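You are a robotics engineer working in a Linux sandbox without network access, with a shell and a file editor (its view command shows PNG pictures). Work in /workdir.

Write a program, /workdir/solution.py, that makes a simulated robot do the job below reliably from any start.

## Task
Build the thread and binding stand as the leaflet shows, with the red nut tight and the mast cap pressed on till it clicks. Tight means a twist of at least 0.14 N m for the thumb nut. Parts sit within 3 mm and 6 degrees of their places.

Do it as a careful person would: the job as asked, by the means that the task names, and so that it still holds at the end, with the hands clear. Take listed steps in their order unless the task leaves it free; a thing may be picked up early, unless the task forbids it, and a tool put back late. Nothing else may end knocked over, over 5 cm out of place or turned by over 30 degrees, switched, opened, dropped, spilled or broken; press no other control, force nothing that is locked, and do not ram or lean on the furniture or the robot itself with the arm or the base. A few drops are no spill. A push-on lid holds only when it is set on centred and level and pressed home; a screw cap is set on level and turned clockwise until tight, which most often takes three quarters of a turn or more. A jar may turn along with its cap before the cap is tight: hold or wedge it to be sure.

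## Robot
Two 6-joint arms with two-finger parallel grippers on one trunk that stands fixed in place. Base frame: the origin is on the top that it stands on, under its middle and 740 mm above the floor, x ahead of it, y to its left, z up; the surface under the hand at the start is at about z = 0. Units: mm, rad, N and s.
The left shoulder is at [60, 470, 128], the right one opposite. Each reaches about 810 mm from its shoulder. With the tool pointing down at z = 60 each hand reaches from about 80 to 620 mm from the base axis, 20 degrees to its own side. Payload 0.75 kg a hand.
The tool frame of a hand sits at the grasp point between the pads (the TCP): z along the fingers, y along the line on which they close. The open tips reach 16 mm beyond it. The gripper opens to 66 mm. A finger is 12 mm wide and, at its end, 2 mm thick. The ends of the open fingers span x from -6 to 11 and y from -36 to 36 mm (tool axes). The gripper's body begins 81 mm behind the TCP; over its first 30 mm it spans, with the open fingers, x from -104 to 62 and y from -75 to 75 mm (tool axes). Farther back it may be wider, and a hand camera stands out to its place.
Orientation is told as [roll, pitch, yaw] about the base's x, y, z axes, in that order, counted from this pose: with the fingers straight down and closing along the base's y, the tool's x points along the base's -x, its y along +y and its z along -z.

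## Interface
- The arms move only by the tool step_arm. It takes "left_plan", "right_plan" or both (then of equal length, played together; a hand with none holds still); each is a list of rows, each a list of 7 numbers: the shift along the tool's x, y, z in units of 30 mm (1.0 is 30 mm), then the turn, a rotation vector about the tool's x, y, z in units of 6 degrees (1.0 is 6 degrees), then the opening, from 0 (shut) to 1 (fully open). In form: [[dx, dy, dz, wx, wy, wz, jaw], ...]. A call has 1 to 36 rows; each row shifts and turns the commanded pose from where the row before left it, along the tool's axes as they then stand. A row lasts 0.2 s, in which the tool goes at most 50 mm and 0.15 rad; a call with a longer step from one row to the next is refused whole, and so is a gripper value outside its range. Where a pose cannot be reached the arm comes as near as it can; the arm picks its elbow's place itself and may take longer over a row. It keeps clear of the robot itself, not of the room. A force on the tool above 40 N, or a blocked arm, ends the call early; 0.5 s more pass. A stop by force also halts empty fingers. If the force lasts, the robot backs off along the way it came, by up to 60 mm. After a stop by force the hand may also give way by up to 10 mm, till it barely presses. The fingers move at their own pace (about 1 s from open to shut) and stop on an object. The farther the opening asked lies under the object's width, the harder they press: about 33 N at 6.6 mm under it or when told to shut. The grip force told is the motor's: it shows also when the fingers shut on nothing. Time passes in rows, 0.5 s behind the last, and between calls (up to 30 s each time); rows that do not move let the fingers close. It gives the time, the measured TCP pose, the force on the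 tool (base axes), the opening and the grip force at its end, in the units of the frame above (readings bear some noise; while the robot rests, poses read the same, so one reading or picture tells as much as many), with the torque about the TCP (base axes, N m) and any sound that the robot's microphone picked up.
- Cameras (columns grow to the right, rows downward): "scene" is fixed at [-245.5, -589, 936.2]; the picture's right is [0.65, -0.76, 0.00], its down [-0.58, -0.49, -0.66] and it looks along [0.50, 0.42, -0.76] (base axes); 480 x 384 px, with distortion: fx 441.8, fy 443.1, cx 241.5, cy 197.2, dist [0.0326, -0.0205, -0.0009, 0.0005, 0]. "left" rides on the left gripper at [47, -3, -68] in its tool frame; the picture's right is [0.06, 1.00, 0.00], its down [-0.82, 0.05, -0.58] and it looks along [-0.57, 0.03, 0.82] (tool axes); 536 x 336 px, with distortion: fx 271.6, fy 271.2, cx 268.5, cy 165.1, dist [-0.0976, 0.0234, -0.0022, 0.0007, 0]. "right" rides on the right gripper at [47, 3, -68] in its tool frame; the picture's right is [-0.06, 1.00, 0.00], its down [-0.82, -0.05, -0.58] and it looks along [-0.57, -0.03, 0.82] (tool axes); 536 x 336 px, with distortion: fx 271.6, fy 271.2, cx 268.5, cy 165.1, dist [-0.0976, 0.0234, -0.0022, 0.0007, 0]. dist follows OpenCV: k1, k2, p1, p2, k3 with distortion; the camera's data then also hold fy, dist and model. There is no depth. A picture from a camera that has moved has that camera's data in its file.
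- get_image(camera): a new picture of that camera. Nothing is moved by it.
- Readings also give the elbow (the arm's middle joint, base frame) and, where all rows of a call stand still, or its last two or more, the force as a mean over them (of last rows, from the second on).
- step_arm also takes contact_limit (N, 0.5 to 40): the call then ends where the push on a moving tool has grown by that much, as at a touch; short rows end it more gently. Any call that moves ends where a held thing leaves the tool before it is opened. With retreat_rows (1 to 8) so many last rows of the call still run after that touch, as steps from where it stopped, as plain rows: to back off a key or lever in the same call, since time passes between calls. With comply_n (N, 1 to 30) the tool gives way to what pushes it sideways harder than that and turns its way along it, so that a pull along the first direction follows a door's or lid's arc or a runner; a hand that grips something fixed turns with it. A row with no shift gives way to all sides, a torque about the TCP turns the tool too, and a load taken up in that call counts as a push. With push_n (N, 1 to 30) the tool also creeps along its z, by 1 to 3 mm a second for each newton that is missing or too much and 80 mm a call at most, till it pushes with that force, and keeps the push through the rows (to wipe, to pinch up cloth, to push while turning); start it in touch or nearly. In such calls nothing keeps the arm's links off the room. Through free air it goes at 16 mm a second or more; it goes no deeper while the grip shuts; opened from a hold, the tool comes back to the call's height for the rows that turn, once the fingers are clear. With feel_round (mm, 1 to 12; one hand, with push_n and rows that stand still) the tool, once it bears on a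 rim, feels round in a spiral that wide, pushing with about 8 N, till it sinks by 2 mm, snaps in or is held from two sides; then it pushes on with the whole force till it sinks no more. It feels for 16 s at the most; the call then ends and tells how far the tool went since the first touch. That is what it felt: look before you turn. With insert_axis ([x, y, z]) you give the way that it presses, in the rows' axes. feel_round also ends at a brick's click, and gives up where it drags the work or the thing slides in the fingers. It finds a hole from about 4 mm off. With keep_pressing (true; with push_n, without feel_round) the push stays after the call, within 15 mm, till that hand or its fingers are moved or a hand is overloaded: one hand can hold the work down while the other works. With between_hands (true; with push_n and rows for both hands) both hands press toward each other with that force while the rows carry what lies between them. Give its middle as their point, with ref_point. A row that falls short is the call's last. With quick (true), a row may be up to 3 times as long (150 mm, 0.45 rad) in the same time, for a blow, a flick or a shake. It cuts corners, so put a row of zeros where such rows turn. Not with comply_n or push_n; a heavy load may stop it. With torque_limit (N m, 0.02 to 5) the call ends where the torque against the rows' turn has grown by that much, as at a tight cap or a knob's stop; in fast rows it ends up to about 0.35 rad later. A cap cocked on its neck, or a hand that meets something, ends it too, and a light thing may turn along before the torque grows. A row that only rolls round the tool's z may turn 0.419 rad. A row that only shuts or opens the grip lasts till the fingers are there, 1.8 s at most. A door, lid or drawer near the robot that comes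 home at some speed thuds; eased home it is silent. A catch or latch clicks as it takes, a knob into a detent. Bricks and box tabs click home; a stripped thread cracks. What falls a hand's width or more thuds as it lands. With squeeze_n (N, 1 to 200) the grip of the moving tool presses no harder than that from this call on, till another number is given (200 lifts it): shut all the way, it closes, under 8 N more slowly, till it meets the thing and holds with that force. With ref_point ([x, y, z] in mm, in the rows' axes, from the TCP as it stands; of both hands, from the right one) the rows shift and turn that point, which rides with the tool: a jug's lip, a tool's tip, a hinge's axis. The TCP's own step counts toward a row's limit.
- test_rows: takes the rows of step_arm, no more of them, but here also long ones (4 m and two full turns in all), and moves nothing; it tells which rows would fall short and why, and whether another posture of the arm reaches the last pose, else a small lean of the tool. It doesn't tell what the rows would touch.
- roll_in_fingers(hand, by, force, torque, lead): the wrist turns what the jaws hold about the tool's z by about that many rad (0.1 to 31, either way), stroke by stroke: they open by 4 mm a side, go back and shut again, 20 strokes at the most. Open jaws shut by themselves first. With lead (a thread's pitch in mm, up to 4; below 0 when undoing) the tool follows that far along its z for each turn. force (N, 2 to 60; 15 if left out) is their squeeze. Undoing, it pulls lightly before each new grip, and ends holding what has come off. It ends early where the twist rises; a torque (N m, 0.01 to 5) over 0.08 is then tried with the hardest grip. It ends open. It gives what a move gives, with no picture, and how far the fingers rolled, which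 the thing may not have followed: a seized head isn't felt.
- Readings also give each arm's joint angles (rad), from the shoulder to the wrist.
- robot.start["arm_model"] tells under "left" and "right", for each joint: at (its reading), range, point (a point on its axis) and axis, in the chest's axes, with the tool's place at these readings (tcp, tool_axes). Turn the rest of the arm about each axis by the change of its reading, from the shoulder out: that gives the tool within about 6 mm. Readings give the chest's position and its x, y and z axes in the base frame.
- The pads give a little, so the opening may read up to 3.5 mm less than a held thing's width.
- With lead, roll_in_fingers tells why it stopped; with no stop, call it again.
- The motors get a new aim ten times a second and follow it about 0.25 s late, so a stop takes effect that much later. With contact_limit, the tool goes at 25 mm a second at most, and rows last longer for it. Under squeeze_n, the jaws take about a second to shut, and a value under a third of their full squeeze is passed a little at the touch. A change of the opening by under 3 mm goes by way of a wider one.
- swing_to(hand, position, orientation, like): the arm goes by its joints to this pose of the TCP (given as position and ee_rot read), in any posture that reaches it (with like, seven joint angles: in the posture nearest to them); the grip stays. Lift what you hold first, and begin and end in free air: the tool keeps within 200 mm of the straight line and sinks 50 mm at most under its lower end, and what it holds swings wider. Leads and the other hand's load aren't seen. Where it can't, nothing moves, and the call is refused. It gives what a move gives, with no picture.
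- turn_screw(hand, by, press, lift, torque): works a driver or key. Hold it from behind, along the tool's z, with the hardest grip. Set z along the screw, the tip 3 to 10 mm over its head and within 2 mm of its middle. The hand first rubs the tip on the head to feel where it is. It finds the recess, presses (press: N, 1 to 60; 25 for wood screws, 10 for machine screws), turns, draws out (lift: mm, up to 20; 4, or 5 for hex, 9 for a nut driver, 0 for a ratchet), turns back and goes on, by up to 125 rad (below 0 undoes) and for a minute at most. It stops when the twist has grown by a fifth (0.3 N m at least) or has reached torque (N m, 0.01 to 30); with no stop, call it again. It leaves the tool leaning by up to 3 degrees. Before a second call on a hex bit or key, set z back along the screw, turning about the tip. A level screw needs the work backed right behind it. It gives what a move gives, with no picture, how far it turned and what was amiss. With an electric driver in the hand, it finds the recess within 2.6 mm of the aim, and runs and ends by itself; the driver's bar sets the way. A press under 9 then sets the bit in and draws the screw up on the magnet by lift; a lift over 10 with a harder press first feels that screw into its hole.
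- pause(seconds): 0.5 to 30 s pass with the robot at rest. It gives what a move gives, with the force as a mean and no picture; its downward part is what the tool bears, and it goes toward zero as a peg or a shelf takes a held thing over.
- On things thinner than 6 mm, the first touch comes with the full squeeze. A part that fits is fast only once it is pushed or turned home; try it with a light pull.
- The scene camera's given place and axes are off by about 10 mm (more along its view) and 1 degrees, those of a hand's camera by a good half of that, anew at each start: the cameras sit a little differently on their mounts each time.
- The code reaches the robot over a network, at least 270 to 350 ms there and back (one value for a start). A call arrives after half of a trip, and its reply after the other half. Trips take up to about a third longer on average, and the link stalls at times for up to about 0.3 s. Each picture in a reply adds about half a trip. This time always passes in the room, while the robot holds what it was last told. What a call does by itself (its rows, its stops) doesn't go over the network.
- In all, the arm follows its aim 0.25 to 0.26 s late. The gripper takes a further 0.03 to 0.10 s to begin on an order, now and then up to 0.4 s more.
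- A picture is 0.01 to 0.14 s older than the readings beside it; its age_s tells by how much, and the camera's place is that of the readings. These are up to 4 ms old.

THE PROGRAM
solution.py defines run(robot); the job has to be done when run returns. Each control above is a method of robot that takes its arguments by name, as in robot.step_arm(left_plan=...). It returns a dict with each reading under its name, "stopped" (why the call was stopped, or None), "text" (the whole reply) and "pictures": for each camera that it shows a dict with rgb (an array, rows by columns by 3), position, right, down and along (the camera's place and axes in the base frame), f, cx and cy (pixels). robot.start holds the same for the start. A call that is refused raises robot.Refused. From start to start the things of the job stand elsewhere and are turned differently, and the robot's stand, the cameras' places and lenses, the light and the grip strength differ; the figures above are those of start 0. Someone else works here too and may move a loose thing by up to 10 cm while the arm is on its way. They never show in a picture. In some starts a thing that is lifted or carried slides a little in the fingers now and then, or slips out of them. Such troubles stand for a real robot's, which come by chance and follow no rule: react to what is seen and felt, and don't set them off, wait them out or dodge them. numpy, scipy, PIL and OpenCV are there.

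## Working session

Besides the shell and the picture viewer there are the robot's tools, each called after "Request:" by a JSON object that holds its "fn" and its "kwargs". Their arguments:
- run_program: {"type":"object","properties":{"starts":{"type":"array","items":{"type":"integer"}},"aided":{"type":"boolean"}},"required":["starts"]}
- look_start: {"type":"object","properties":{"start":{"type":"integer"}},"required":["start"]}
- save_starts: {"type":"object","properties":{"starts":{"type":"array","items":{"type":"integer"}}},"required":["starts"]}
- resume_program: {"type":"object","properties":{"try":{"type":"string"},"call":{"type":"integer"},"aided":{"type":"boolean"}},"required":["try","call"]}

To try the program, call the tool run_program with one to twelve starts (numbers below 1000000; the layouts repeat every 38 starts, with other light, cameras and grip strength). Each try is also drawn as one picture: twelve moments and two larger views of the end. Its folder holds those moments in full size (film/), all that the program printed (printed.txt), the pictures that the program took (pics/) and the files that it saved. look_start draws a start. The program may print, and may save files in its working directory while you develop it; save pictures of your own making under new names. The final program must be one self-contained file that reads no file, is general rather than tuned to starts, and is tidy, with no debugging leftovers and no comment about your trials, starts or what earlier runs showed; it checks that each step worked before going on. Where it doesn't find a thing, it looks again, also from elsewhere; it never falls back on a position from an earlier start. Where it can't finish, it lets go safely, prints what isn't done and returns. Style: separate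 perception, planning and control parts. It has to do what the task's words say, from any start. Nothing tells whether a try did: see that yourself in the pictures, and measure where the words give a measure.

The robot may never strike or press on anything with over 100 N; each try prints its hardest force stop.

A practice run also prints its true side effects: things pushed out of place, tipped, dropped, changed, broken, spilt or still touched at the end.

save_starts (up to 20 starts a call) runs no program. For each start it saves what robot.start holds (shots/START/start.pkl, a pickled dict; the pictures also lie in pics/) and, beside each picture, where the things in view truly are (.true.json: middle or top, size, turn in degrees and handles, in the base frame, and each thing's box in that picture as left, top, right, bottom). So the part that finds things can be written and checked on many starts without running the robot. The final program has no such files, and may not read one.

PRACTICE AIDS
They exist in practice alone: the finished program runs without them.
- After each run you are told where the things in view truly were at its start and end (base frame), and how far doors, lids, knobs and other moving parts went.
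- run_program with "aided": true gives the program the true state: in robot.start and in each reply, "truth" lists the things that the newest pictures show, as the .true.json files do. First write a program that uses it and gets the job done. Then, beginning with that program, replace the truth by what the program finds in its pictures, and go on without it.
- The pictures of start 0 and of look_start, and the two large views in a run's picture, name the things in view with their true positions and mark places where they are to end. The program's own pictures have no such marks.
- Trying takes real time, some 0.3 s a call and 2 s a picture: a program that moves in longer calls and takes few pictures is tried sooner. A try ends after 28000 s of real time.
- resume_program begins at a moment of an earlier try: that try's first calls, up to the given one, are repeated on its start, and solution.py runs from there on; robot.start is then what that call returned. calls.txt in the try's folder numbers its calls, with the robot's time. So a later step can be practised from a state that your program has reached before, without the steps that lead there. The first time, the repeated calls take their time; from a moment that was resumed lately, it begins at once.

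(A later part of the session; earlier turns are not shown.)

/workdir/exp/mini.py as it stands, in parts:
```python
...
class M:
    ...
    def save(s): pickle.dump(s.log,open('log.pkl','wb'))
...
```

```bash
cd /workdir && ls runs/021_start1 | grep -v -E "^(o_|ck_)"; ls runs/021_start1/film | head -3; ls runs/021_start1/pics | tail -3; grep -h -E "(down|placed) (blue|yellow)" runs/021_*/trace.txt | cut -c1-110
```

```text
calls.pkl
calls.txt
film
film.png
moves.pkl
pics
printed.txt
solution.py
trace.txt
00_0s.png
01_50s.png
02_141s.png
869_left.png
877_left.json
877_left.png
450 down blue cone [ 0.75 -0.96 45.92] [-0.48  0.07] 10.3
453 placed blue cone True True [ 0.14  0.18 45.83] [-0.35  0.86]
486 down yellow cone [ 2.47 -1.96 45.7 ] [-0.28 -0.09] 7.2
489 placed yellow cone True True [ 0.04 -0.13 45.18] [-0.3  -0.06]
364 down blue cone [ 0.92 -0.05 46.3 ] [0.69 0.49] 8.8
367 placed blue cone True True [ 0.33  0.03 45.68] [0.11 0.64]
402 down yellow cone [ 2.82 -2.92 45.09] [-0.65  0.66] 9.5
405 placed yellow cone True True [ 0.04 -0.1  45.34] [0.06 0.  ]
389 down blue cone [ 2.15 -1.26 46.35] [-0.08 -0.18] 9.4
392 placed blue cone True True [ 0.11  0.09 45.8 ] [0.06 0.11]
427 down yellow cone [ 3.81 -0.67 45.95] [-0.34 -1.16] 10.9
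430 placed yellow cone True True [ 0.36  0.6  45.81] [0.1  0.46]
367 down blue cone [-0.05 -0.11 45.95] [0.09 0.11] 12.4
370 placed blue cone True True [-0.06  0.08 45.67] [-0.18  0.5 ]
404 down yellow cone [ 1.18 -3.04 46.01] [-1.08  0.76] 10.6
407 placed yellow cone True True [-0.26 -0.29 45.03] [-0.81  0.46]
364 down blue cone [-0.25 -0.2  45.58] [ 0.3  -0.24] 12.0
367 placed blue cone True True [-0.04  0.01 45.4 ] [0.19 0.18]
401 down yellow cone [ 2.38  0.13 45.87] [-0.23  0.42] 8.1
404 placed yellow cone True True [ 0.38  0.44 45.32] [-0.27  0.84]
362 down blue cone [-0.56 -0.42 46.14] [0.73 0.2 ] 6.8
365 placed blue cone True True [ 0.07 -0.21 45.79] [ 0.44 -0.09]
402 down yellow cone [ 1.15 -1.74 45.12] [ 0.74 -1.48] 13.5
405 placed yellow cone True True [-0.02 -0.25 44.51] [ 0.66 -0.85]
373 down blue cone [ 0.93  1.1  45.26] [ 0.19 -0.24] 10.6
376 placed blue cone True True [ 0.02  0.65 45.2 ] [0.26 0.4 ]
429 down yellow cone [ 1.54 -3.87 45.81] [-0.81  0.79] 8.1
432 placed yellow cone True True [-0.3  -0.4  45.05] [-0.75  0.32]
382 down blue cone [ 2.37  0.11 43.33] [-0.32 -0.49] 8.5
385 placed blue cone True True [ 0.11  0.2  45.66] [0.69 0.02]
419 down yellow cone [ 0.88 -0.58 45.26] [ 0.9  -1.52] 8.5
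422 placed yellow cone True True [ 0.19  0.06 45.11] [-0.09 -0.28]
354 down blue cone [ 3.27 -2.25 45.15] [-0.55  1.  ] 7.7
357 placed blue cone True True [ 0.17  0.2  45.17] [-0.61  0.9 ]
393 down yellow cone [ 1.01 -1.32 45.46] [ 0.4  -0.57] 8.8
396 placed yellow cone True True [ 0.39 -0.37 45.24] [ 0.91 -0.17]
398 down blue cone [ 0.73 -0.41 45.8 ] [-1.2   0.29] 10.5
401 placed blue cone True True [ 0.2   0.14 45.44] [-0.4   0.39]
436 down yellow cone [ 1.67 -0.38 45.26] [ 0.07 -1.85] 10.1
439 placed yellow cone True True [ 0.44  0.34 45.07] [-0.19  0.53]
374 down blue cone [ 1.16  1.98 44.74] [ 0.75 -1.36] 11.7
377 placed blue cone True True [-0.24  0.54 45.56] [0.27 0.53]
415 down yellow cone [ 1.23 -1.49 45.23] [ 1.03 -0.84] 12.5
418 placed yellow cone True True [-0.07 -0.17 45.19] [ 0.28 -0.57]
```

```bash
cd /workdir && for k in pin plate foam holder felt disc roll collar nut mast guide cap; do echo -n "$k: downs $(grep -h -E "down $k" runs/021_*/trace.txt | wc -l) placed $(grep -h -E "placed $k" runs/021_*/trace.txt | wc -l) | "; done; echo; grep -h SETBACK runs/021_*/trace.txt | cut -d' ' -f2- | cut -c1-70 | sort | uniq -c | sort -rn; cat runs/021_start1/printed.txt | head; tail -3 runs/021_start1/calls.txt
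```

```text
pin: downs 27 placed 22 | plate: downs 27 placed 22 | foam: downs 24 placed 22 | holder: downs 27 placed 22 | felt: downs 11 placed 10 | disc: downs 19 placed 19 | roll: downs 10 placed 10 | collar: downs 10 placed 9 | nut: downs 19 placed 19 | mast: downs 10 placed 9 | guide: downs 11 placed 9 | cap: downs 13 placed 9 | 
     17 SETBACK the left hand fell short
     10 SETBACK the nut is not home
      8 SETBACK in recovery the left hand fell short
      1 SETBACK the right hand was stopped in row 1 (right hand): the held thi
      1 SETBACK the right hand fell short
      1 SETBACK the plate is not in the fingers
      1 SETBACK the left hand was stopped in row 12 (left hand): the held thin
      1 SETBACK the left hand was stopped in row 11 (left hand): the held thin
      1 SETBACK the holder is not where it was
      1 SETBACK the felt is not where it was
      1 SETBACK in recovery the yellow cone is not in the fingers
      1 SETBACK in recovery the roll is not in the fingers
      1 SETBACK in recovery the plate is not in the fingers
all done
807 3182.1 s swing_to
808 3187.6 s step_arm
809 3189.3 s swing_to
```

```bash
cd /workdir && for r in runs/021_start{1,11,19,2,21,29,3,34,7}; do echo $r $(grep -h -E "down (blue|yellow)" $r/trace.txt | cut -c1-60); done; ls runs/021_start1/film; python -c "
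from PIL import Image; print(Image.open('/workdir/runs/021_start19/film.png').size)"
```

```text
runs/021_start1 364 down blue cone [ 0.92 -0.05 46.3 ] [0.69 0.49] 8.8 402 down yellow cone [ 2.82 -2.92 45.09] [-0.65 0.66] 9.5
runs/021_start11 389 down blue cone [ 2.15 -1.26 46.35] [-0.08 -0.18] 9.4 427 down yellow cone [ 3.81 -0.67 45.95] [-0.34 -1.16] 10.9
runs/021_start19 367 down blue cone [-0.05 -0.11 45.95] [0.09 0.11] 12.4 404 down yellow cone [ 1.18 -3.04 46.01] [-1.08 0.76] 10.6
runs/021_start2 364 down blue cone [-0.25 -0.2 45.58] [ 0.3 -0.24] 12.0 401 down yellow cone [ 2.38 0.13 45.87] [-0.23 0.42] 8.1
runs/021_start21 362 down blue cone [-0.56 -0.42 46.14] [0.73 0.2 ] 6.8 402 down yellow cone [ 1.15 -1.74 45.12] [ 0.74 -1.48] 13.5
runs/021_start29 382 down blue cone [ 2.37 0.11 43.33] [-0.32 -0.49] 8.5 419 down yellow cone [ 0.88 -0.58 45.26] [ 0.9 -1.52] 8.5
runs/021_start3 354 down blue cone [ 3.27 -2.25 45.15] [-0.55 1. ] 7.7 393 down yellow cone [ 1.01 -1.32 45.46] [ 0.4 -0.57] 8.8
runs/021_start34 398 down blue cone [ 0.73 -0.41 45.8 ] [-1.2 0.29] 10.5 436 down yellow cone [ 1.67 -0.38 45.26] [ 0.07 -1.85] 10.1
runs/021_start7 374 down blue cone [ 1.16 1.98 44.74] [ 0.75 -1.36] 11.7 415 down yellow cone [ 1.23 -1.49 45.23] [ 1.03 -0.84] 12.5
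00_0s.png
01_50s.png
02_141s.png
03_245s.png
04_410s.png
05_649s.png
06_1021s.png
07_1266s.png
08_1562s.png
09_1927s.png
10_2855s.png
11_3190s.png
(1280, 1000)
```

View /workdir/runs/021_start19/film.png

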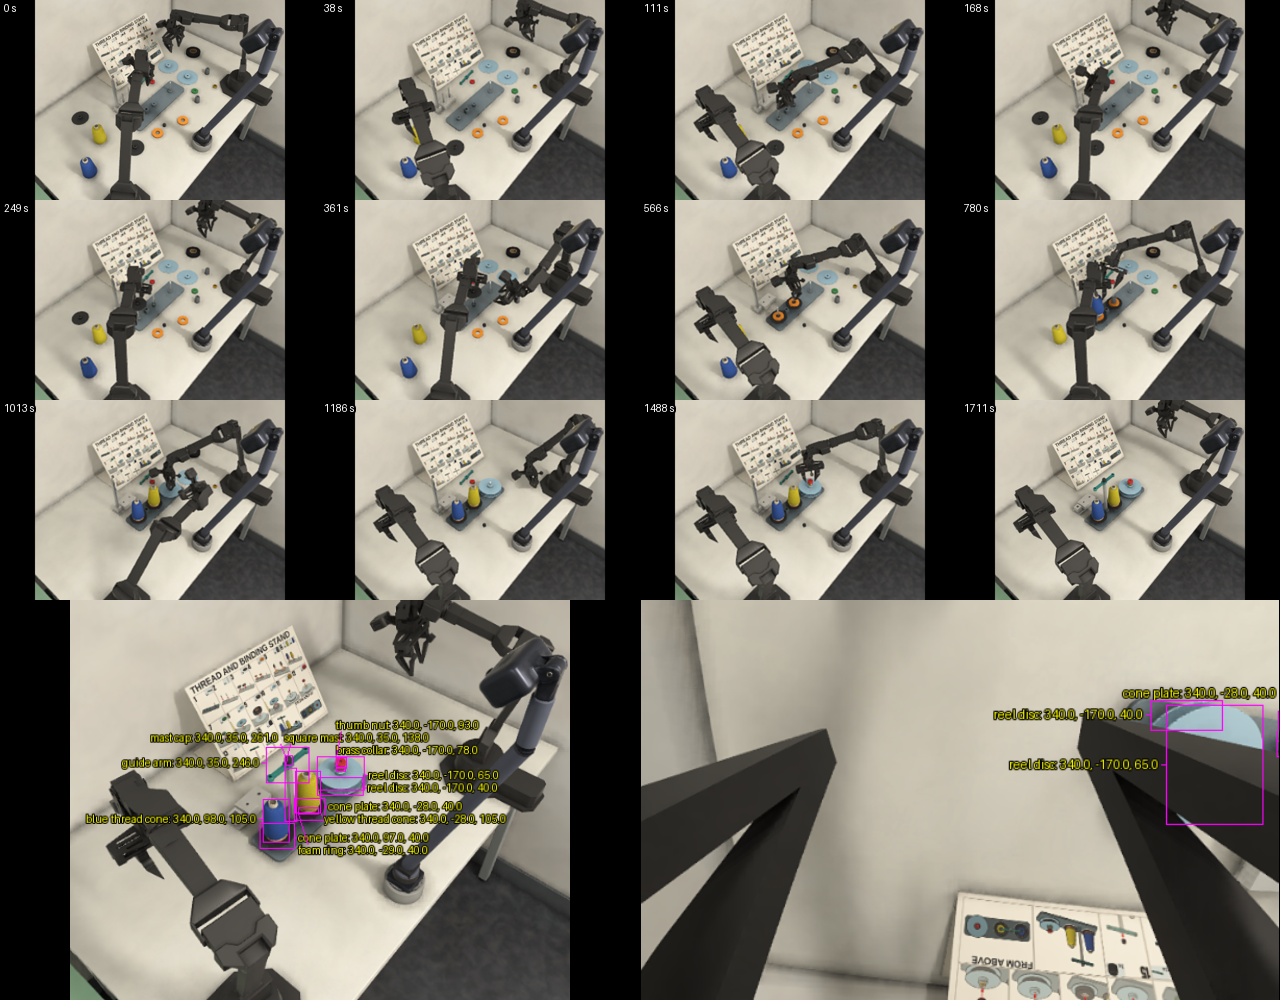

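```bash
cd /workdir && python -c "
from PIL import Image,ImageDraw
rs=[1,11,2,21,29,3,34,7]
M=Image.new('RGB',(1600,1200))
for i,r in enumerate(rs):
    im=Image.open(f'runs/021_start{r}/film.png').crop((30,660,630,900)).resize((800,300),Image.LANCZOS); ImageDraw.Draw(im).text((2,2),str(r),fill='red'); M.paste(im,(i%2*800,i//2*300))
M.save('v/a.png')"
```

```text
(no output)
```

View /workdir/v/a.png

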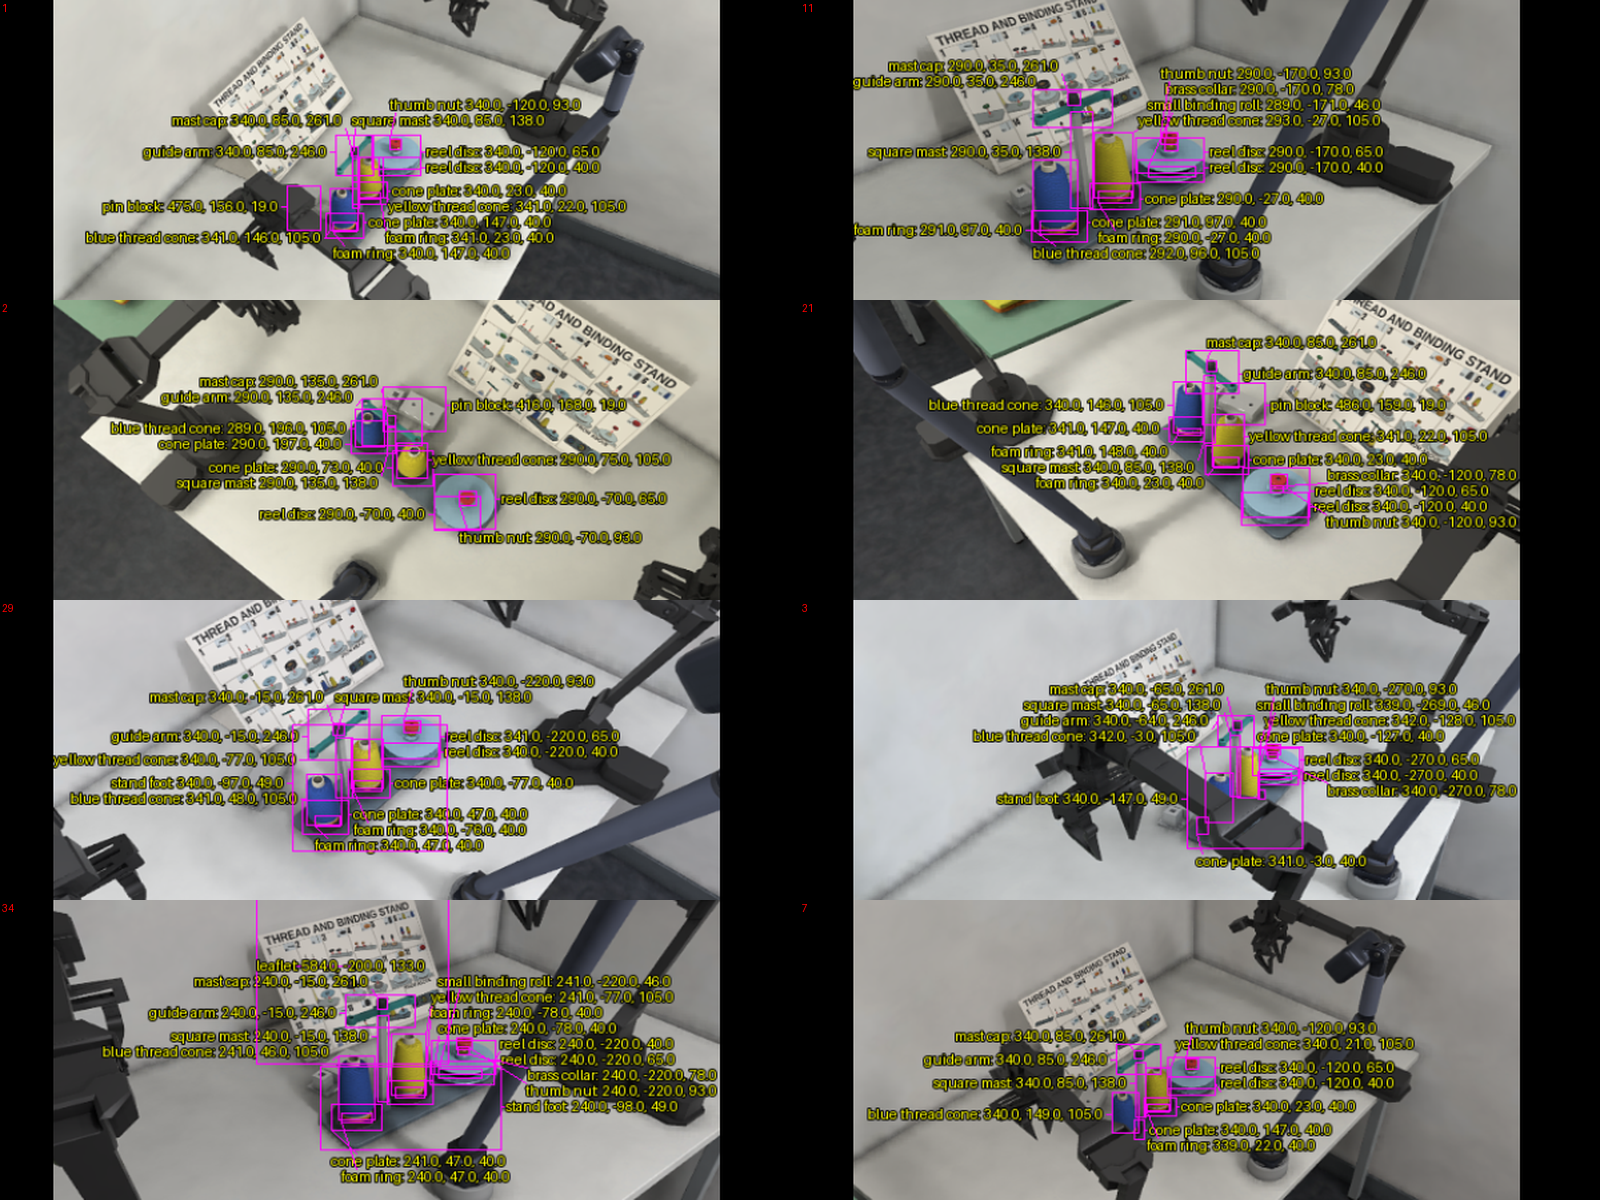

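Request:
{"fn": "run_program", "kwargs": {"starts": [11,3,0,28,5,6,8,12,16,17,18,22]}}

```text
start 11: the program ran to its end; ended at 913 s after 430 calls; force stops 0; side effects: none; picture: runs/023_start11/film.png
truly, at the start (base frame, mm): spool pin middle [413.0, 37.0, 56.0], turned -96.0 degrees; cone plate middle [93.0, 185.0, 8.0], turned -77.0 degrees; foam ring middle [103.0, 9.0, 5.0], turned -34.0 degrees; cone holder middle [164.0, -193.0, 21.0], turned -107.0 degrees; blue thread cone middle [559.0, 125.0, 60.0], turned -5.0 degrees; spool pin middle [408.0, -11.0, 56.0], turned -96.0 degrees; cone plate middle [330.0, 252.0, 8.0], turned 136.0 degrees; foam ring middle [37.0, -98.0, 5.0], turned -29.0 degrees; cone holder middle [71.0, -264.0, 21.0], turned -4.0 degrees; yellow thread cone middle [481.0, 234.0, 60.0], turned -100.0 degrees; felt brake ring middle [426.0, -460.0, 4.0], turned 61.0 degrees; reel disc middle [268.0, -368.0, 8.0], turned 179.0 degrees; reel disc middle [447.0, -334.0, 8.0], turned -92.0 degrees; small binding roll middle [443.0, -582.0, 11.0], turned -133.0 degrees; brass collar middle [402.0, -163.0, 6.0], turned -95.0 degrees; square mast middle [418.0, 84.0, 129.0], turned -96.0 degrees
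truly, at the end (base frame, mm): cone plate middle [290.0, -27.0, 40.0], turned -46.0 degrees; foam ring middle [291.0, 97.0, 40.0], turned 42.0 degrees; blue thread cone middle [292.0, 97.0, 105.0], turned -36.0 degrees; cone plate middle [291.0, 97.0, 40.0], turned 125.0 degrees; foam ring middle [290.0, -28.0, 40.0], turned 136.0 degrees; yellow thread cone middle [290.0, -26.0, 105.0], turned -131.0 degrees; felt brake ring middle [426.0, -460.0, 4.0], turned 61.0 degrees; reel disc middle [268.0, -368.0, 8.0], turned 179.0 degrees; reel disc middle [447.0, -334.0, 8.0], turned -92.0 degrees; small binding roll middle [443.0, -582.0, 11.0], turned -133.0 degrees; brass collar middle [402.0, -163.0, 6.0], turned -95.0 degrees; square mast middle [418.0, 84.0, 129.0], turned -96.0 degrees; guide arm middle [447.0, -68.0, 6.0], turned 179.0 degrees; thumb nut middle [453.0, -130.0, 8.0], turned 168.0 degrees; mast cap middle [175.0, -265.0, 8.0], turned 67.0 degrees
all done

start 3: the program ran to its end; ended at 859 s after 424 calls; force stops 0; side effects: none; picture: runs/023_start3/film.png
truly, at the start (base frame, mm): spool pin middle [450.0, -39.0, 56.0], turned -87.0 degrees; cone plate middle [323.0, 114.0, 8.0], turned -87.0 degrees; foam ring middle [220.0, 273.0, 5.0], turned 176.0 degrees; cone holder middle [190.0, -460.0, 21.0], turned -42.0 degrees; blue thread cone middle [344.0, 299.0, 60.0], turned -100.0 degrees; spool pin middle [452.0, -87.0, 56.0], turned -87.0 degrees; cone plate middle [451.0, 160.0, 8.0], turned -104.0 degrees; foam ring middle [203.0, -49.0, 5.0], turned 122.0 degrees; cone holder middle [523.0, -240.0, 21.0], turned -92.0 degrees; yellow thread cone middle [566.0, 78.0, 60.0], turned 160.0 degrees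; felt brake ring middle [456.0, -705.0, 4.0], turned 139.0 degrees; reel disc middle [303.0, -440.0, 8.0], turned -88.0 degrees; reel disc middle [485.0, -465.0, 8.0], turned -88.0 degrees; small binding roll middle [329.0, -660.0, 11.0], turned 46.0 degrees; brass collar middle [491.0, -574.0, 6.0], turned -129.0 degrees; square mast middle [447.0, 9.0, 129.0], turned -87.0 degrees
truly, at the end (base frame, mm): cone plate middle [341.0, -127.0, 40.0], turned -116.0 degrees; foam ring middle [341.0, -128.0, 40.0], turned 88.0 degrees; blue thread cone middle [339.0, -3.0, 105.0], turned -129.0 degrees; cone plate middle [340.0, -3.0, 40.0], turned -125.0 degrees; foam ring middle [340.0, -3.0, 40.0], turned 135.0 degrees; yellow thread cone middle [342.0, -129.0, 105.0], turned 146.0 degrees; felt brake ring middle [456.0, -705.0, 4.0], turned 139.0 degrees; reel disc middle [303.0, -440.0, 8.0], turned -88.0 degrees; reel disc middle [485.0, -465.0, 8.0], turned -88.0 degrees; small binding roll middle [329.0, -660.0, 11.0], turned 46.0 degrees; brass collar middle [491.0, -574.0, 6.0], turned -129.0 degrees; square mast middle [447.0, 10.0, 129.0], turned -87.0 degrees; guide arm middle [491.0, -332.0, 6.0], turned 36.0 degrees; thumb nut middle [329.0, -557.0, 8.0], turned -94.0 degrees; mast cap middle [106.0, -212.0, 8.0], turned 60.0 degrees; stand foot middle [340.0, -148.0, 49.0], turned -90.0 degrees
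all done

start 0: the program ran to its end; ended at 656 s after 298 calls; force stops 0; side effects: none; picture: runs/023_start0/film.png
truly, at the start (base frame, mm): spool pin middle [405.0, 90.0, 56.0], turned -90.0 degrees; cone plate middle [97.0, 271.0, 8.0], turned -28.0 degrees; foam ring middle [257.0, 233.0, 5.0], turned 45.0 degrees; cone holder middle [455.0, -18.0, 21.0], turned -1.0 degrees; blue thread cone middle [193.0, 402.0, 60.0], turned -123.0 degrees; spool pin middle [405.0, 42.0, 56.0], turned -90.0 degrees; cone plate middle [384.0, 232.0, 8.0], turned -84.0 degrees; foam ring middle [142.0, -346.0, 5.0], turned -144.0 degrees; cone holder middle [180.0, -156.0, 21.0], turned 46.0 degrees; yellow thread cone middle [412.0, 426.0, 60.0], turned 166.0 degrees; felt brake ring middle [396.0, -587.0, 4.0], turned -97.0 degrees; reel disc middle [290.0, -339.0, 8.0], turned -173.0 degrees; reel disc middle [447.0, -414.0, 8.0], turned 89.0 degrees; small binding roll middle [283.0, -488.0, 11.0], turned -80.0 degrees; brass collar middle [399.0, -286.0, 6.0], turned 160.0 degrees; square mast middle [405.0, 138.0, 129.0], turned -90.0 degrees
truly, at the end (base frame, mm): spool pin middle [405.0, 90.0, 56.0], turned -90.0 degrees; cone plate middle [97.0, 271.0, 8.0], turned -28.0 degrees; foam ring middle [290.0, -28.0, 40.0], turned 29.0 degrees; cone holder middle [455.0, -18.0, 21.0], turned -1.0 degrees; blue thread cone middle [193.0, 402.0, 60.0], turned -123.0 degrees; cone plate middle [290.0, -27.0, 40.0], turned -110.0 degrees; foam ring middle [142.0, -346.0, 5.0], turned -144.0 degrees; yellow thread cone middle [289.0, -26.0, 105.0], turned 105.0 degrees; felt brake ring middle [396.0, -587.0, 4.0], turned -97.0 degrees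; reel disc middle [290.0, -339.0, 8.0], turned -173.0 degrees; reel disc middle [447.0, -414.0, 8.0], turned 89.0 degrees; small binding roll middle [283.0, -488.0, 11.0], turned -80.0 degrees; brass collar middle [399.0, -286.0, 6.0], turned 160.0 degrees; square mast middle [405.0, 138.0, 129.0], turned -90.0 degrees; guide arm middle [417.0, -126.0, 6.0], turned -80.0 degrees; thumb nut middle [290.0, -170.0, 93.0], turned 65.0 degrees
all done

start 28: the program ran to its end; ended at 479 s after 204 calls; force stops 0; side effects: none; picture: runs/023_start28/film.png
truly, at the start (base frame, mm): spool pin middle [475.0, 95.0, 56.0], turned -90.0 degrees; cone plate middle [283.0, 241.0, 8.0], turned -11.0 degrees; foam ring middle [164.0, 326.0, 5.0], turned -131.0 degrees; cone holder middle [204.0, -306.0, 21.0], turned -1.0 degrees; blue thread cone middle [385.0, 359.0, 60.0], turned 57.0 degrees; spool pin middle [475.0, 47.0, 56.0], turned -90.0 degrees; cone plate middle [581.0, 144.0, 8.0], turned -108.0 degrees; foam ring middle [161.0, 180.0, 5.0], turned 52.0 degrees; cone holder middle [502.0, -215.0, 21.0], turned 150.0 degrees; yellow thread cone middle [562.0, 382.0, 60.0], turned -155.0 degrees; felt brake ring middle [243.0, -468.0, 4.0], turned 105.0 degrees; reel disc middle [322.0, -340.0, 8.0], turned -85.0 degrees; reel disc middle [485.0, -344.0, 8.0], turned -98.0 degrees; small binding roll middle [512.0, -590.0, 11.0], turned -103.0 degrees; brass collar middle [97.0, -352.0, 6.0], turned 132.0 degrees; square mast middle [475.0, 143.0, 129.0], turned -90.0 degrees
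truly, at the end (base frame, mm): spool pin middle [345.0, -79.0, 29.0], turned -176.0 degrees; cone plate middle [283.0, 241.0, 8.0], turned -11.0 degrees; foam ring middle [164.0, 326.0, 5.0], turned -131.0 degrees; cone holder middle [204.0, -306.0, 21.0], turned -1.0 degrees; blue thread cone middle [385.0, 359.0, 60.0], turned 57.0 degrees; spool pin middle [335.0, 69.0, 19.0], turned 87.0 degrees; cone plate middle [581.0, 144.0, 8.0], turned -108.0 degrees; foam ring middle [161.0, 180.0, 5.0], turned 52.0 degrees; cone holder middle [502.0, -215.0, 21.0], turned 150.0 degrees; yellow thread cone middle [562.0, 382.0, 60.0], turned -155.0 degrees; felt brake ring middle [243.0, -468.0, 4.0], turned 105.0 degrees; reel disc middle [322.0, -340.0, 8.0], turned -85.0 degrees; reel disc middle [485.0, -344.0, 8.0], turned -98.0 degrees; small binding roll middle [512.0, -590.0, 11.0], turned -103.0 degrees; brass collar middle [97.0, -352.0, 6.0], turned 132.0 degrees; square mast middle [307.0, 10.0, 21.0], turned 180.0 degrees
all done

start 5: the program ran to its end; ended at 462 s after 207 calls; force stops 0; side effects: none; picture: runs/023_start5/film.png
truly, at the start (base frame, mm): spool pin middle [461.0, 108.0, 56.0], turned -99.0 degrees; cone plate middle [392.0, 335.0, 8.0], turned 56.0 degrees; foam ring middle [195.0, 57.0, 5.0], turned -82.0 degrees; cone holder middle [279.0, -297.0, 21.0], turned 177.0 degrees; blue thread cone middle [517.0, 264.0, 60.0], turned -152.0 degrees; spool pin middle [454.0, 61.0, 56.0], turned -99.0 degrees; cone plate middle [190.0, 187.0, 8.0], turned 5.0 degrees; foam ring middle [91.0, -83.0, 5.0], turned 76.0 degrees; cone holder middle [140.0, -215.0, 21.0], turned 31.0 degrees; yellow thread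 cone middle [217.0, 378.0, 60.0], turned -124.0 degrees; felt brake ring middle [495.0, -304.0, 4.0], turned -168.0 degrees; reel disc middle [328.0, -411.0, 8.0], turned 105.0 degrees; reel disc middle [496.0, -435.0, 8.0], turned -177.0 degrees; small binding roll middle [509.0, -595.0, 11.0], turned 20.0 degrees; brass collar middle [450.0, -129.0, 6.0], turned 0.0 degrees; square mast middle [469.0, 155.0, 129.0], turned -99.0 degrees
truly, at the end (base frame, mm): spool pin middle [461.0, 108.0, 56.0], turned -99.0 degrees; cone plate middle [392.0, 335.0, 8.0], turned 56.0 degrees; foam ring middle [195.0, 57.0, 5.0], turned -82.0 degrees; cone holder middle [279.0, -297.0, 21.0], turned 177.0 degrees; blue thread cone middle [518.0, 263.0, 60.0], turned -153.0 degrees; spool pin middle [315.0, 67.0, 19.0], turned 68.0 degrees; cone plate middle [268.0, 135.0, 19.0], turned 7.0 degrees; foam ring middle [91.0, -83.0, 5.0], turned 76.0 degrees; cone holder middle [168.0, 2.0, 14.0], turned -83.0 degrees; yellow thread cone middle [217.0, 378.0, 60.0], turned -124.0 degrees; felt brake ring middle [495.0, -304.0, 4.0], turned -168.0 degrees; reel disc middle [328.0, -411.0, 8.0], turned 105.0 degrees; reel disc middle [493.0, -422.0, 8.0], turned -175.0 degrees; small binding roll middle [509.0, -595.0, 11.0], turned 20.0 degrees; brass collar middle [450.0, -129.0, 6.0], turned 0.0 degrees; square mast middle [391.0, 1.0, 21.0], turned -164.0 degrees
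all done

start 6: the program ran to its end; ended at 477 s after 206 calls; force stops 0; side effects: none; picture: runs/023_start6/film.png
truly, at the start (base frame, mm): spool pin middle [531.0, 33.0, 56.0], turned -95.0 degrees; cone plate middle [353.0, 268.0, 8.0], turned 159.0 degrees; foam ring middle [104.0, 151.0, 5.0], turned 61.0 degrees; cone holder middle [505.0, -74.0, 21.0], turned 82.0 degrees; blue thread cone middle [378.0, 415.0, 60.0], turned 11.0 degrees; spool pin middle [526.0, -15.0, 56.0], turned -95.0 degrees; cone plate middle [557.0, 206.0, 8.0], turned -1.0 degrees; foam ring middle [213.0, 56.0, 5.0], turned -171.0 degrees; cone holder middle [223.0, -42.0, 21.0], turned 109.0 degrees; yellow thread cone middle [488.0, 322.0, 60.0], turned 111.0 degrees; felt brake ring middle [235.0, -499.0, 4.0], turned 107.0 degrees; reel disc middle [346.0, -390.0, 8.0], turned -93.0 degrees; reel disc middle [495.0, -395.0, 8.0], turned -90.0 degrees; small binding roll middle [417.0, -535.0, 11.0], turned -106.0 degrees; brass collar middle [479.0, -277.0, 6.0], turned -158.0 degrees; square mast middle [535.0, 80.0, 129.0], turned -95.0 degrees
truly, at the end (base frame, mm): spool pin middle [452.0, 40.0, 4.0], turned 25.0 degrees; cone plate middle [353.0, 268.0, 8.0], turned 159.0 degrees; foam ring middle [177.0, 82.0, 10.0], turned 65.0 degrees; cone holder middle [530.0, -123.0, 21.0], turned 91.0 degrees; blue thread cone middle [378.0, 415.0, 60.0], turned 11.0 degrees; spool pin middle [394.0, 49.0, 19.0], turned -113.0 degrees; foam ring middle [213.0, 55.0, 5.0], turned -171.0 degrees; cone holder middle [264.0, -48.0, 22.0], turned 86.0 degrees; yellow thread cone middle [482.0, -66.0, 28.0], turned 86.0 degrees; felt brake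 ring middle [235.0, -499.0, 4.0], turned 107.0 degrees; reel disc middle [346.0, -390.0, 8.0], turned -93.0 degrees; reel disc middle [495.0, -395.0, 8.0], turned -90.0 degrees; small binding roll middle [386.0, -286.0, 25.0], turned -66.0 degrees; brass collar middle [374.0, -225.0, 26.0], turned -106.0 degrees; square mast middle [414.0, -130.0, 13.0], turned 6.0 degrees; guide arm middle [499.0, -185.0, 6.0], turned -137.0 degrees
all done

start 8: the program ran to its end; ended at 491 s after 208 calls; force stops 0; side effects: none; picture: runs/023_start8/film.png
truly, at the start (base frame, mm): spool pin middle [473.0, 150.0, 56.0], turned -62.0 degrees; cone plate middle [340.0, 284.0, 8.0], turned 178.0 degrees; foam ring middle [127.0, 112.0, 5.0], turned -118.0 degrees; cone holder middle [123.0, -167.0, 21.0], turned 54.0 degrees; blue thread cone middle [309.0, 413.0, 60.0], turned 101.0 degrees; spool pin middle [496.0, 108.0, 56.0], turned -62.0 degrees; cone plate middle [486.0, 302.0, 8.0], turned -105.0 degrees; foam ring middle [213.0, 7.0, 5.0], turned -134.0 degrees; cone holder middle [221.0, -73.0, 21.0], turned -23.0 degrees; yellow thread cone middle [346.0, 513.0, 60.0], turned 96.0 degrees; felt brake ring middle [443.0, -453.0, 4.0], turned 47.0 degrees; reel disc middle [181.0, -300.0, 8.0], turned -31.0 degrees; reel disc middle [469.0, -322.0, 8.0], turned -87.0 degrees; small binding roll middle [305.0, -544.0, 11.0], turned 64.0 degrees; brass collar middle [244.0, -133.0, 6.0], turned -136.0 degrees; square mast middle [451.0, 193.0, 129.0], turned -62.0 degrees
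truly, at the end (base frame, mm): spool pin middle [473.0, 150.0, 56.0], turned -62.0 degrees; cone plate middle [338.0, 291.0, 8.0], turned 180.0 degrees; foam ring middle [118.0, 116.0, 5.0], turned -121.0 degrees; cone holder middle [123.0, -167.0, 21.0], turned 54.0 degrees; blue thread cone middle [464.0, 355.0, 29.0], turned 42.0 degrees; spool pin middle [395.0, 163.0, 19.0], turned -121.0 degrees; cone plate middle [269.0, 22.0, 19.0], turned -166.0 degrees; foam ring middle [198.0, 7.0, 5.0], turned -132.0 degrees; cone holder middle [171.0, -186.0, 14.0], turned -138.0 degrees; yellow thread cone middle [193.0, 84.0, 28.0], turned 106.0 degrees; felt brake ring middle [447.0, -328.0, 16.0], turned 64.0 degrees; reel disc middle [181.0, -300.0, 8.0], turned -31.0 degrees; reel disc middle [469.0, -322.0, 8.0], turned -87.0 degrees; small binding roll middle [305.0, -544.0, 11.0], turned 64.0 degrees; brass collar middle [244.0, -133.0, 6.0], turned -136.0 degrees; square mast middle [451.0, 193.0, 129.0], turned -62.0 degrees
all done

start 12: the program ran to its end; ended at 532 s after 237 calls; force stops 0; side effects: none; picture: runs/023_start12/film.png
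truly, at the start (base frame, mm): spool pin middle [457.0, 90.0, 56.0], turned -92.0 degrees; cone plate middle [327.0, 336.0, 8.0], turned 8.0 degrees; foam ring middle [220.0, 51.0, 5.0], turned -101.0 degrees; cone holder middle [219.0, -124.0, 21.0], turned -164.0 degrees; blue thread cone middle [273.0, 210.0, 60.0], turned -164.0 degrees; spool pin middle [456.0, 42.0, 56.0], turned -92.0 degrees; cone plate middle [542.0, 247.0, 8.0], turned -140.0 degrees; foam ring middle [513.0, -202.0, 5.0], turned -173.0 degrees; cone holder middle [97.0, -104.0, 21.0], turned -142.0 degrees; yellow thread cone middle [448.0, 433.0, 60.0], turned 79.0 degrees; felt brake ring middle [475.0, -481.0, 4.0], turned 150.0 degrees; reel disc middle [304.0, -336.0, 8.0], turned -89.0 degrees; reel disc middle [481.0, -346.0, 8.0], turned -96.0 degrees; small binding roll middle [367.0, -506.0, 11.0], turned 98.0 degrees; brass collar middle [516.0, -40.0, 6.0], turned 155.0 degrees; square mast middle [459.0, 138.0, 129.0], turned -92.0 degrees
truly, at the end (base frame, mm): spool pin middle [340.0, -27.0, 65.0], turned -164.0 degrees; cone plate middle [366.0, 316.0, 8.0], turned 10.0 degrees; foam ring middle [220.0, 51.0, 5.0], turned -101.0 degrees; cone holder middle [302.0, -111.0, 29.0], turned 154.0 degrees; blue thread cone middle [275.0, 217.0, 60.0], turned -163.0 degrees; spool pin middle [340.0, 97.0, 65.0], turned -90.0 degrees; cone plate middle [542.0, 247.0, 8.0], turned -140.0 degrees; foam ring middle [513.0, -202.0, 5.0], turned -173.0 degrees; cone holder middle [97.0, -104.0, 21.0], turned -142.0 degrees; yellow thread cone middle [450.0, 370.0, 60.0], turned 68.0 degrees; felt brake ring middle [475.0, -481.0, 4.0], turned 150.0 degrees; reel disc middle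 [304.0, -336.0, 8.0], turned -89.0 degrees; reel disc middle [476.0, -334.0, 8.0], turned -91.0 degrees; small binding roll middle [367.0, -506.0, 11.0], turned 98.0 degrees; brass collar middle [516.0, -40.0, 6.0], turned 155.0 degrees; square mast middle [315.0, 59.0, 21.0], turned 117.0 degrees
all done

start 16: the program ran to its end; ended at 428 s after 192 calls; force stops 0; side effects: none; picture: runs/023_start16/film.png
truly, at the start (base frame, mm): spool pin middle [479.0, 93.0, 56.0], turned -104.0 degrees; cone plate middle [110.0, 289.0, 8.0], turned 170.0 degrees; foam ring middle [84.0, 107.0, 5.0], turned -176.0 degrees; cone holder middle [399.0, -209.0, 21.0], turned -132.0 degrees; blue thread cone middle [340.0, 361.0, 60.0], turned -140.0 degrees; spool pin middle [467.0, 46.0, 56.0], turned -104.0 degrees; cone plate middle [361.0, 238.0, 8.0], turned -90.0 degrees; foam ring middle [177.0, -3.0, 5.0], turned -71.0 degrees; cone holder middle [166.0, -297.0, 21.0], turned -138.0 degrees; yellow thread cone middle [471.0, 442.0, 60.0], turned -152.0 degrees; felt brake ring middle [411.0, -470.0, 4.0], turned 61.0 degrees; reel disc middle [299.0, -339.0, 8.0], turned -90.0 degrees; reel disc middle [451.0, -345.0, 8.0], turned -87.0 degrees; small binding roll middle [268.0, -570.0, 11.0], turned -133.0 degrees; brass collar middle [454.0, -29.0, 6.0], turned 129.0 degrees; square mast middle [490.0, 140.0, 129.0], turned -104.0 degrees
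truly, at the end (base frame, mm): spool pin middle [389.0, 22.0, 15.0], turned -40.0 degrees; cone plate middle [110.0, 289.0, 8.0], turned 170.0 degrees; foam ring middle [84.0, 107.0, 5.0], turned -176.0 degrees; cone holder middle [413.0, -223.0, 14.0], turned -166.0 degrees; blue thread cone middle [172.0, 207.0, 29.0], turned 170.0 degrees; spool pin middle [377.0, 168.0, 4.0], turned -124.0 degrees; cone plate middle [361.0, 238.0, 8.0], turned -90.0 degrees; foam ring middle [176.0, -3.0, 5.0], turned -70.0 degrees; cone holder middle [125.0, -384.0, 14.0], turned -97.0 degrees; felt brake ring middle [411.0, -470.0, 4.0], turned 61.0 degrees; reel disc middle [299.0, -339.0, 8.0], turned -90.0 degrees; reel disc middle [451.0, -345.0, 8.0], turned -87.0 degrees; small binding roll middle [268.0, -570.0, 11.0], turned -133.0 degrees; brass collar middle [446.0, -34.0, 6.0], turned 136.0 degrees; square mast middle [230.0, -29.0, 21.0], turned -165.0 degrees; guide arm middle [399.0, 38.0, 6.0], turned -84.0 degrees
all done

start 17: the program ran to its end; ended at 519 s after 226 calls; force stops 0; side effects: none; picture: runs/023_start17/film.png
truly, at the start (base frame, mm): spool pin middle [480.0, 162.0, 56.0], turned -90.0 degrees; cone plate middle [73.0, 138.0, 8.0], turned -27.0 degrees; foam ring middle [214.0, 186.0, 5.0], turned -43.0 degrees; cone holder middle [232.0, 5.0, 21.0], turned 134.0 degrees; blue thread cone middle [617.0, 174.0, 60.0], turned -180.0 degrees; spool pin middle [480.0, 114.0, 56.0], turned -90.0 degrees; cone plate middle [536.0, 358.0, 8.0], turned 172.0 degrees; foam ring middle [433.0, 321.0, 5.0], turned -82.0 degrees; cone holder middle [180.0, -263.0, 21.0], turned 65.0 degrees; yellow thread cone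 middle [349.0, 288.0, 60.0], turned 2.0 degrees; felt brake ring middle [507.0, -408.0, 4.0], turned -64.0 degrees; reel disc middle [224.0, -414.0, 8.0], turned -64.0 degrees; reel disc middle [503.0, -278.0, 8.0], turned -95.0 degrees; small binding roll middle [410.0, -551.0, 11.0], turned 133.0 degrees; brass collar middle [239.0, -92.0, 6.0], turned 60.0 degrees; square mast middle [480.0, 210.0, 129.0], turned -90.0 degrees
truly, at the end (base frame, mm): spool pin middle [184.0, 82.0, 4.0], turned -49.0 degrees; cone plate middle [101.0, 102.0, 8.0], turned -23.0 degrees; foam ring middle [214.0, 186.0, 5.0], turned -43.0 degrees; cone holder middle [333.0, 111.0, 36.0], turned -152.0 degrees; blue thread cone middle [617.0, 174.0, 60.0], turned -180.0 degrees; spool pin middle [340.0, 147.0, 65.0], turned -75.0 degrees; cone plate middle [536.0, 358.0, 8.0], turned 172.0 degrees; foam ring middle [433.0, 321.0, 5.0], turned -82.0 degrees; cone holder middle [180.0, -263.0, 21.0], turned 65.0 degrees; yellow thread cone middle [348.0, 274.0, 60.0], turned 0.0 degrees; felt brake ring middle [507.0, -408.0, 4.0], turned -64.0 degrees; reel disc middle [224.0, -414.0, 8.0], turned -64.0 degrees; reel disc middle [504.0, -283.0, 8.0], turned -96.0 degrees; small binding roll middle [410.0, -551.0, 11.0], turned 133.0 degrees; brass collar middle [239.0, -92.0, 6.0], turned 60.0 degrees; square mast middle [348.0, 60.0, 28.0], turned 115.0 degrees
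all done

start 18: the program ran to its end; ended at 431 s after 194 calls; force stops 0; side effects: none; picture: runs/023_start18/film.png
truly, at the start (base frame, mm): spool pin middle [490.0, 39.0, 56.0], turned -102.0 degrees; cone plate middle [316.0, 241.0, 8.0], turned -57.0 degrees; foam ring middle [157.0, 7.0, 5.0], turned -75.0 degrees; cone holder middle [228.0, -181.0, 21.0], turned -169.0 degrees; blue thread cone middle [179.0, 315.0, 60.0], turned -97.0 degrees; spool pin middle [480.0, -8.0, 56.0], turned -102.0 degrees; cone plate middle [499.0, 221.0, 8.0], turned -105.0 degrees; foam ring middle [149.0, 112.0, 5.0], turned -61.0 degrees; cone holder middle [137.0, -184.0, 21.0], turned -156.0 degrees; yellow thread cone middle [374.0, 363.0, 60.0], turned -13.0 degrees; felt brake ring middle [491.0, -566.0, 4.0], turned -88.0 degrees; reel disc middle [347.0, -384.0, 8.0], turned -93.0 degrees; reel disc middle [498.0, -397.0, 8.0], turned -86.0 degrees; small binding roll middle [246.0, -549.0, 11.0], turned 105.0 degrees; brass collar middle [217.0, -409.0, 6.0], turned 30.0 degrees; square mast middle [500.0, 86.0, 129.0], turned -102.0 degrees
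truly, at the end (base frame, mm): spool pin middle [357.0, -97.0, 19.0], turned 151.0 degrees; cone plate middle [316.0, 241.0, 8.0], turned -57.0 degrees; foam ring middle [157.0, 7.0, 5.0], turned -75.0 degrees; cone holder middle [228.0, -181.0, 21.0], turned -169.0 degrees; blue thread cone middle [182.0, 307.0, 60.0], turned -96.0 degrees; spool pin middle [423.0, 21.0, 28.0], turned -135.0 degrees; cone plate middle [499.0, 221.0, 8.0], turned -105.0 degrees; foam ring middle [149.0, 112.0, 5.0], turned -61.0 degrees; cone holder middle [206.0, -145.0, 14.0], turned -64.0 degrees; yellow thread cone middle [374.0, 363.0, 60.0], turned -13.0 degrees; felt brake ring middle [491.0, -566.0, 4.0], turned -88.0 degrees; reel disc middle [347.0, -384.0, 8.0], turned -93.0 degrees; reel disc middle [498.0, -397.0, 8.0], turned -86.0 degrees; small binding roll middle [345.0, -226.0, 32.0], turned 131.0 degrees; brass collar middle [217.0, -409.0, 6.0], turned 30.0 degrees; square mast middle [446.0, -96.0, 13.0], turned 23.0 degrees
all done

start 22: the program ran to its end; ended at 445 s after 193 calls; force stops 0; side effects: none; picture: runs/023_start22/film.png
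truly, at the start (base frame, mm): spool pin middle [498.0, 50.0, 56.0], turned -74.0 degrees; cone plate middle [136.0, 2.0, 8.0], turned 102.0 degrees; foam ring middle [94.0, 199.0, 5.0], turned 137.0 degrees; cone holder middle [532.0, -80.0, 21.0], turned -55.0 degrees; blue thread cone middle [328.0, 347.0, 60.0], turned 53.0 degrees; spool pin middle [511.0, 4.0, 56.0], turned -74.0 degrees; cone plate middle [493.0, 229.0, 8.0], turned -118.0 degrees; foam ring middle [194.0, -147.0, 5.0], turned -145.0 degrees; cone holder middle [197.0, -287.0, 21.0], turned -33.0 degrees; yellow thread cone middle [495.0, 393.0, 60.0], turned -173.0 degrees; felt brake ring middle [611.0, -609.0, 4.0], turned 84.0 degrees; reel disc middle [336.0, -427.0, 8.0], turned 100.0 degrees; reel disc middle [503.0, -391.0, 8.0], turned -88.0 degrees; small binding roll middle [411.0, -599.0, 11.0], turned -164.0 degrees; brass collar middle [524.0, -273.0, 6.0], turned 160.0 degrees; square mast middle [484.0, 96.0, 129.0], turned -74.0 degrees
truly, at the end (base frame, mm): spool pin middle [498.0, 50.0, 56.0], turned -74.0 degrees; cone plate middle [136.0, 2.0, 8.0], turned 102.0 degrees; foam ring middle [94.0, 199.0, 5.0], turned 137.0 degrees; cone holder middle [523.0, -69.0, 21.0], turned -61.0 degrees; blue thread cone middle [328.0, 347.0, 60.0], turned 53.0 degrees; spool pin middle [444.0, -30.0, 4.0], turned -47.0 degrees; cone plate middle [500.0, 228.0, 8.0], turned -117.0 degrees; foam ring middle [194.0, -147.0, 5.0], turned -145.0 degrees; cone holder middle [197.0, -287.0, 21.0], turned -33.0 degrees; yellow thread cone middle [232.0, 114.0, 60.0], turned 151.0 degrees; felt brake ring middle [611.0, -609.0, 4.0], turned 84.0 degrees; reel disc middle [336.0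, -427.0, 8.0], turned 100.0 degrees; reel disc middle [471.0, -328.0, 8.0], turned -86.0 degrees; small binding roll middle [411.0, -599.0, 11.0], turned -164.0 degrees; brass collar middle [319.0, -149.0, 21.0], turned 159.0 degrees; square mast middle [296.0, -79.0, 21.0], turned -59.0 degrees
all done
```

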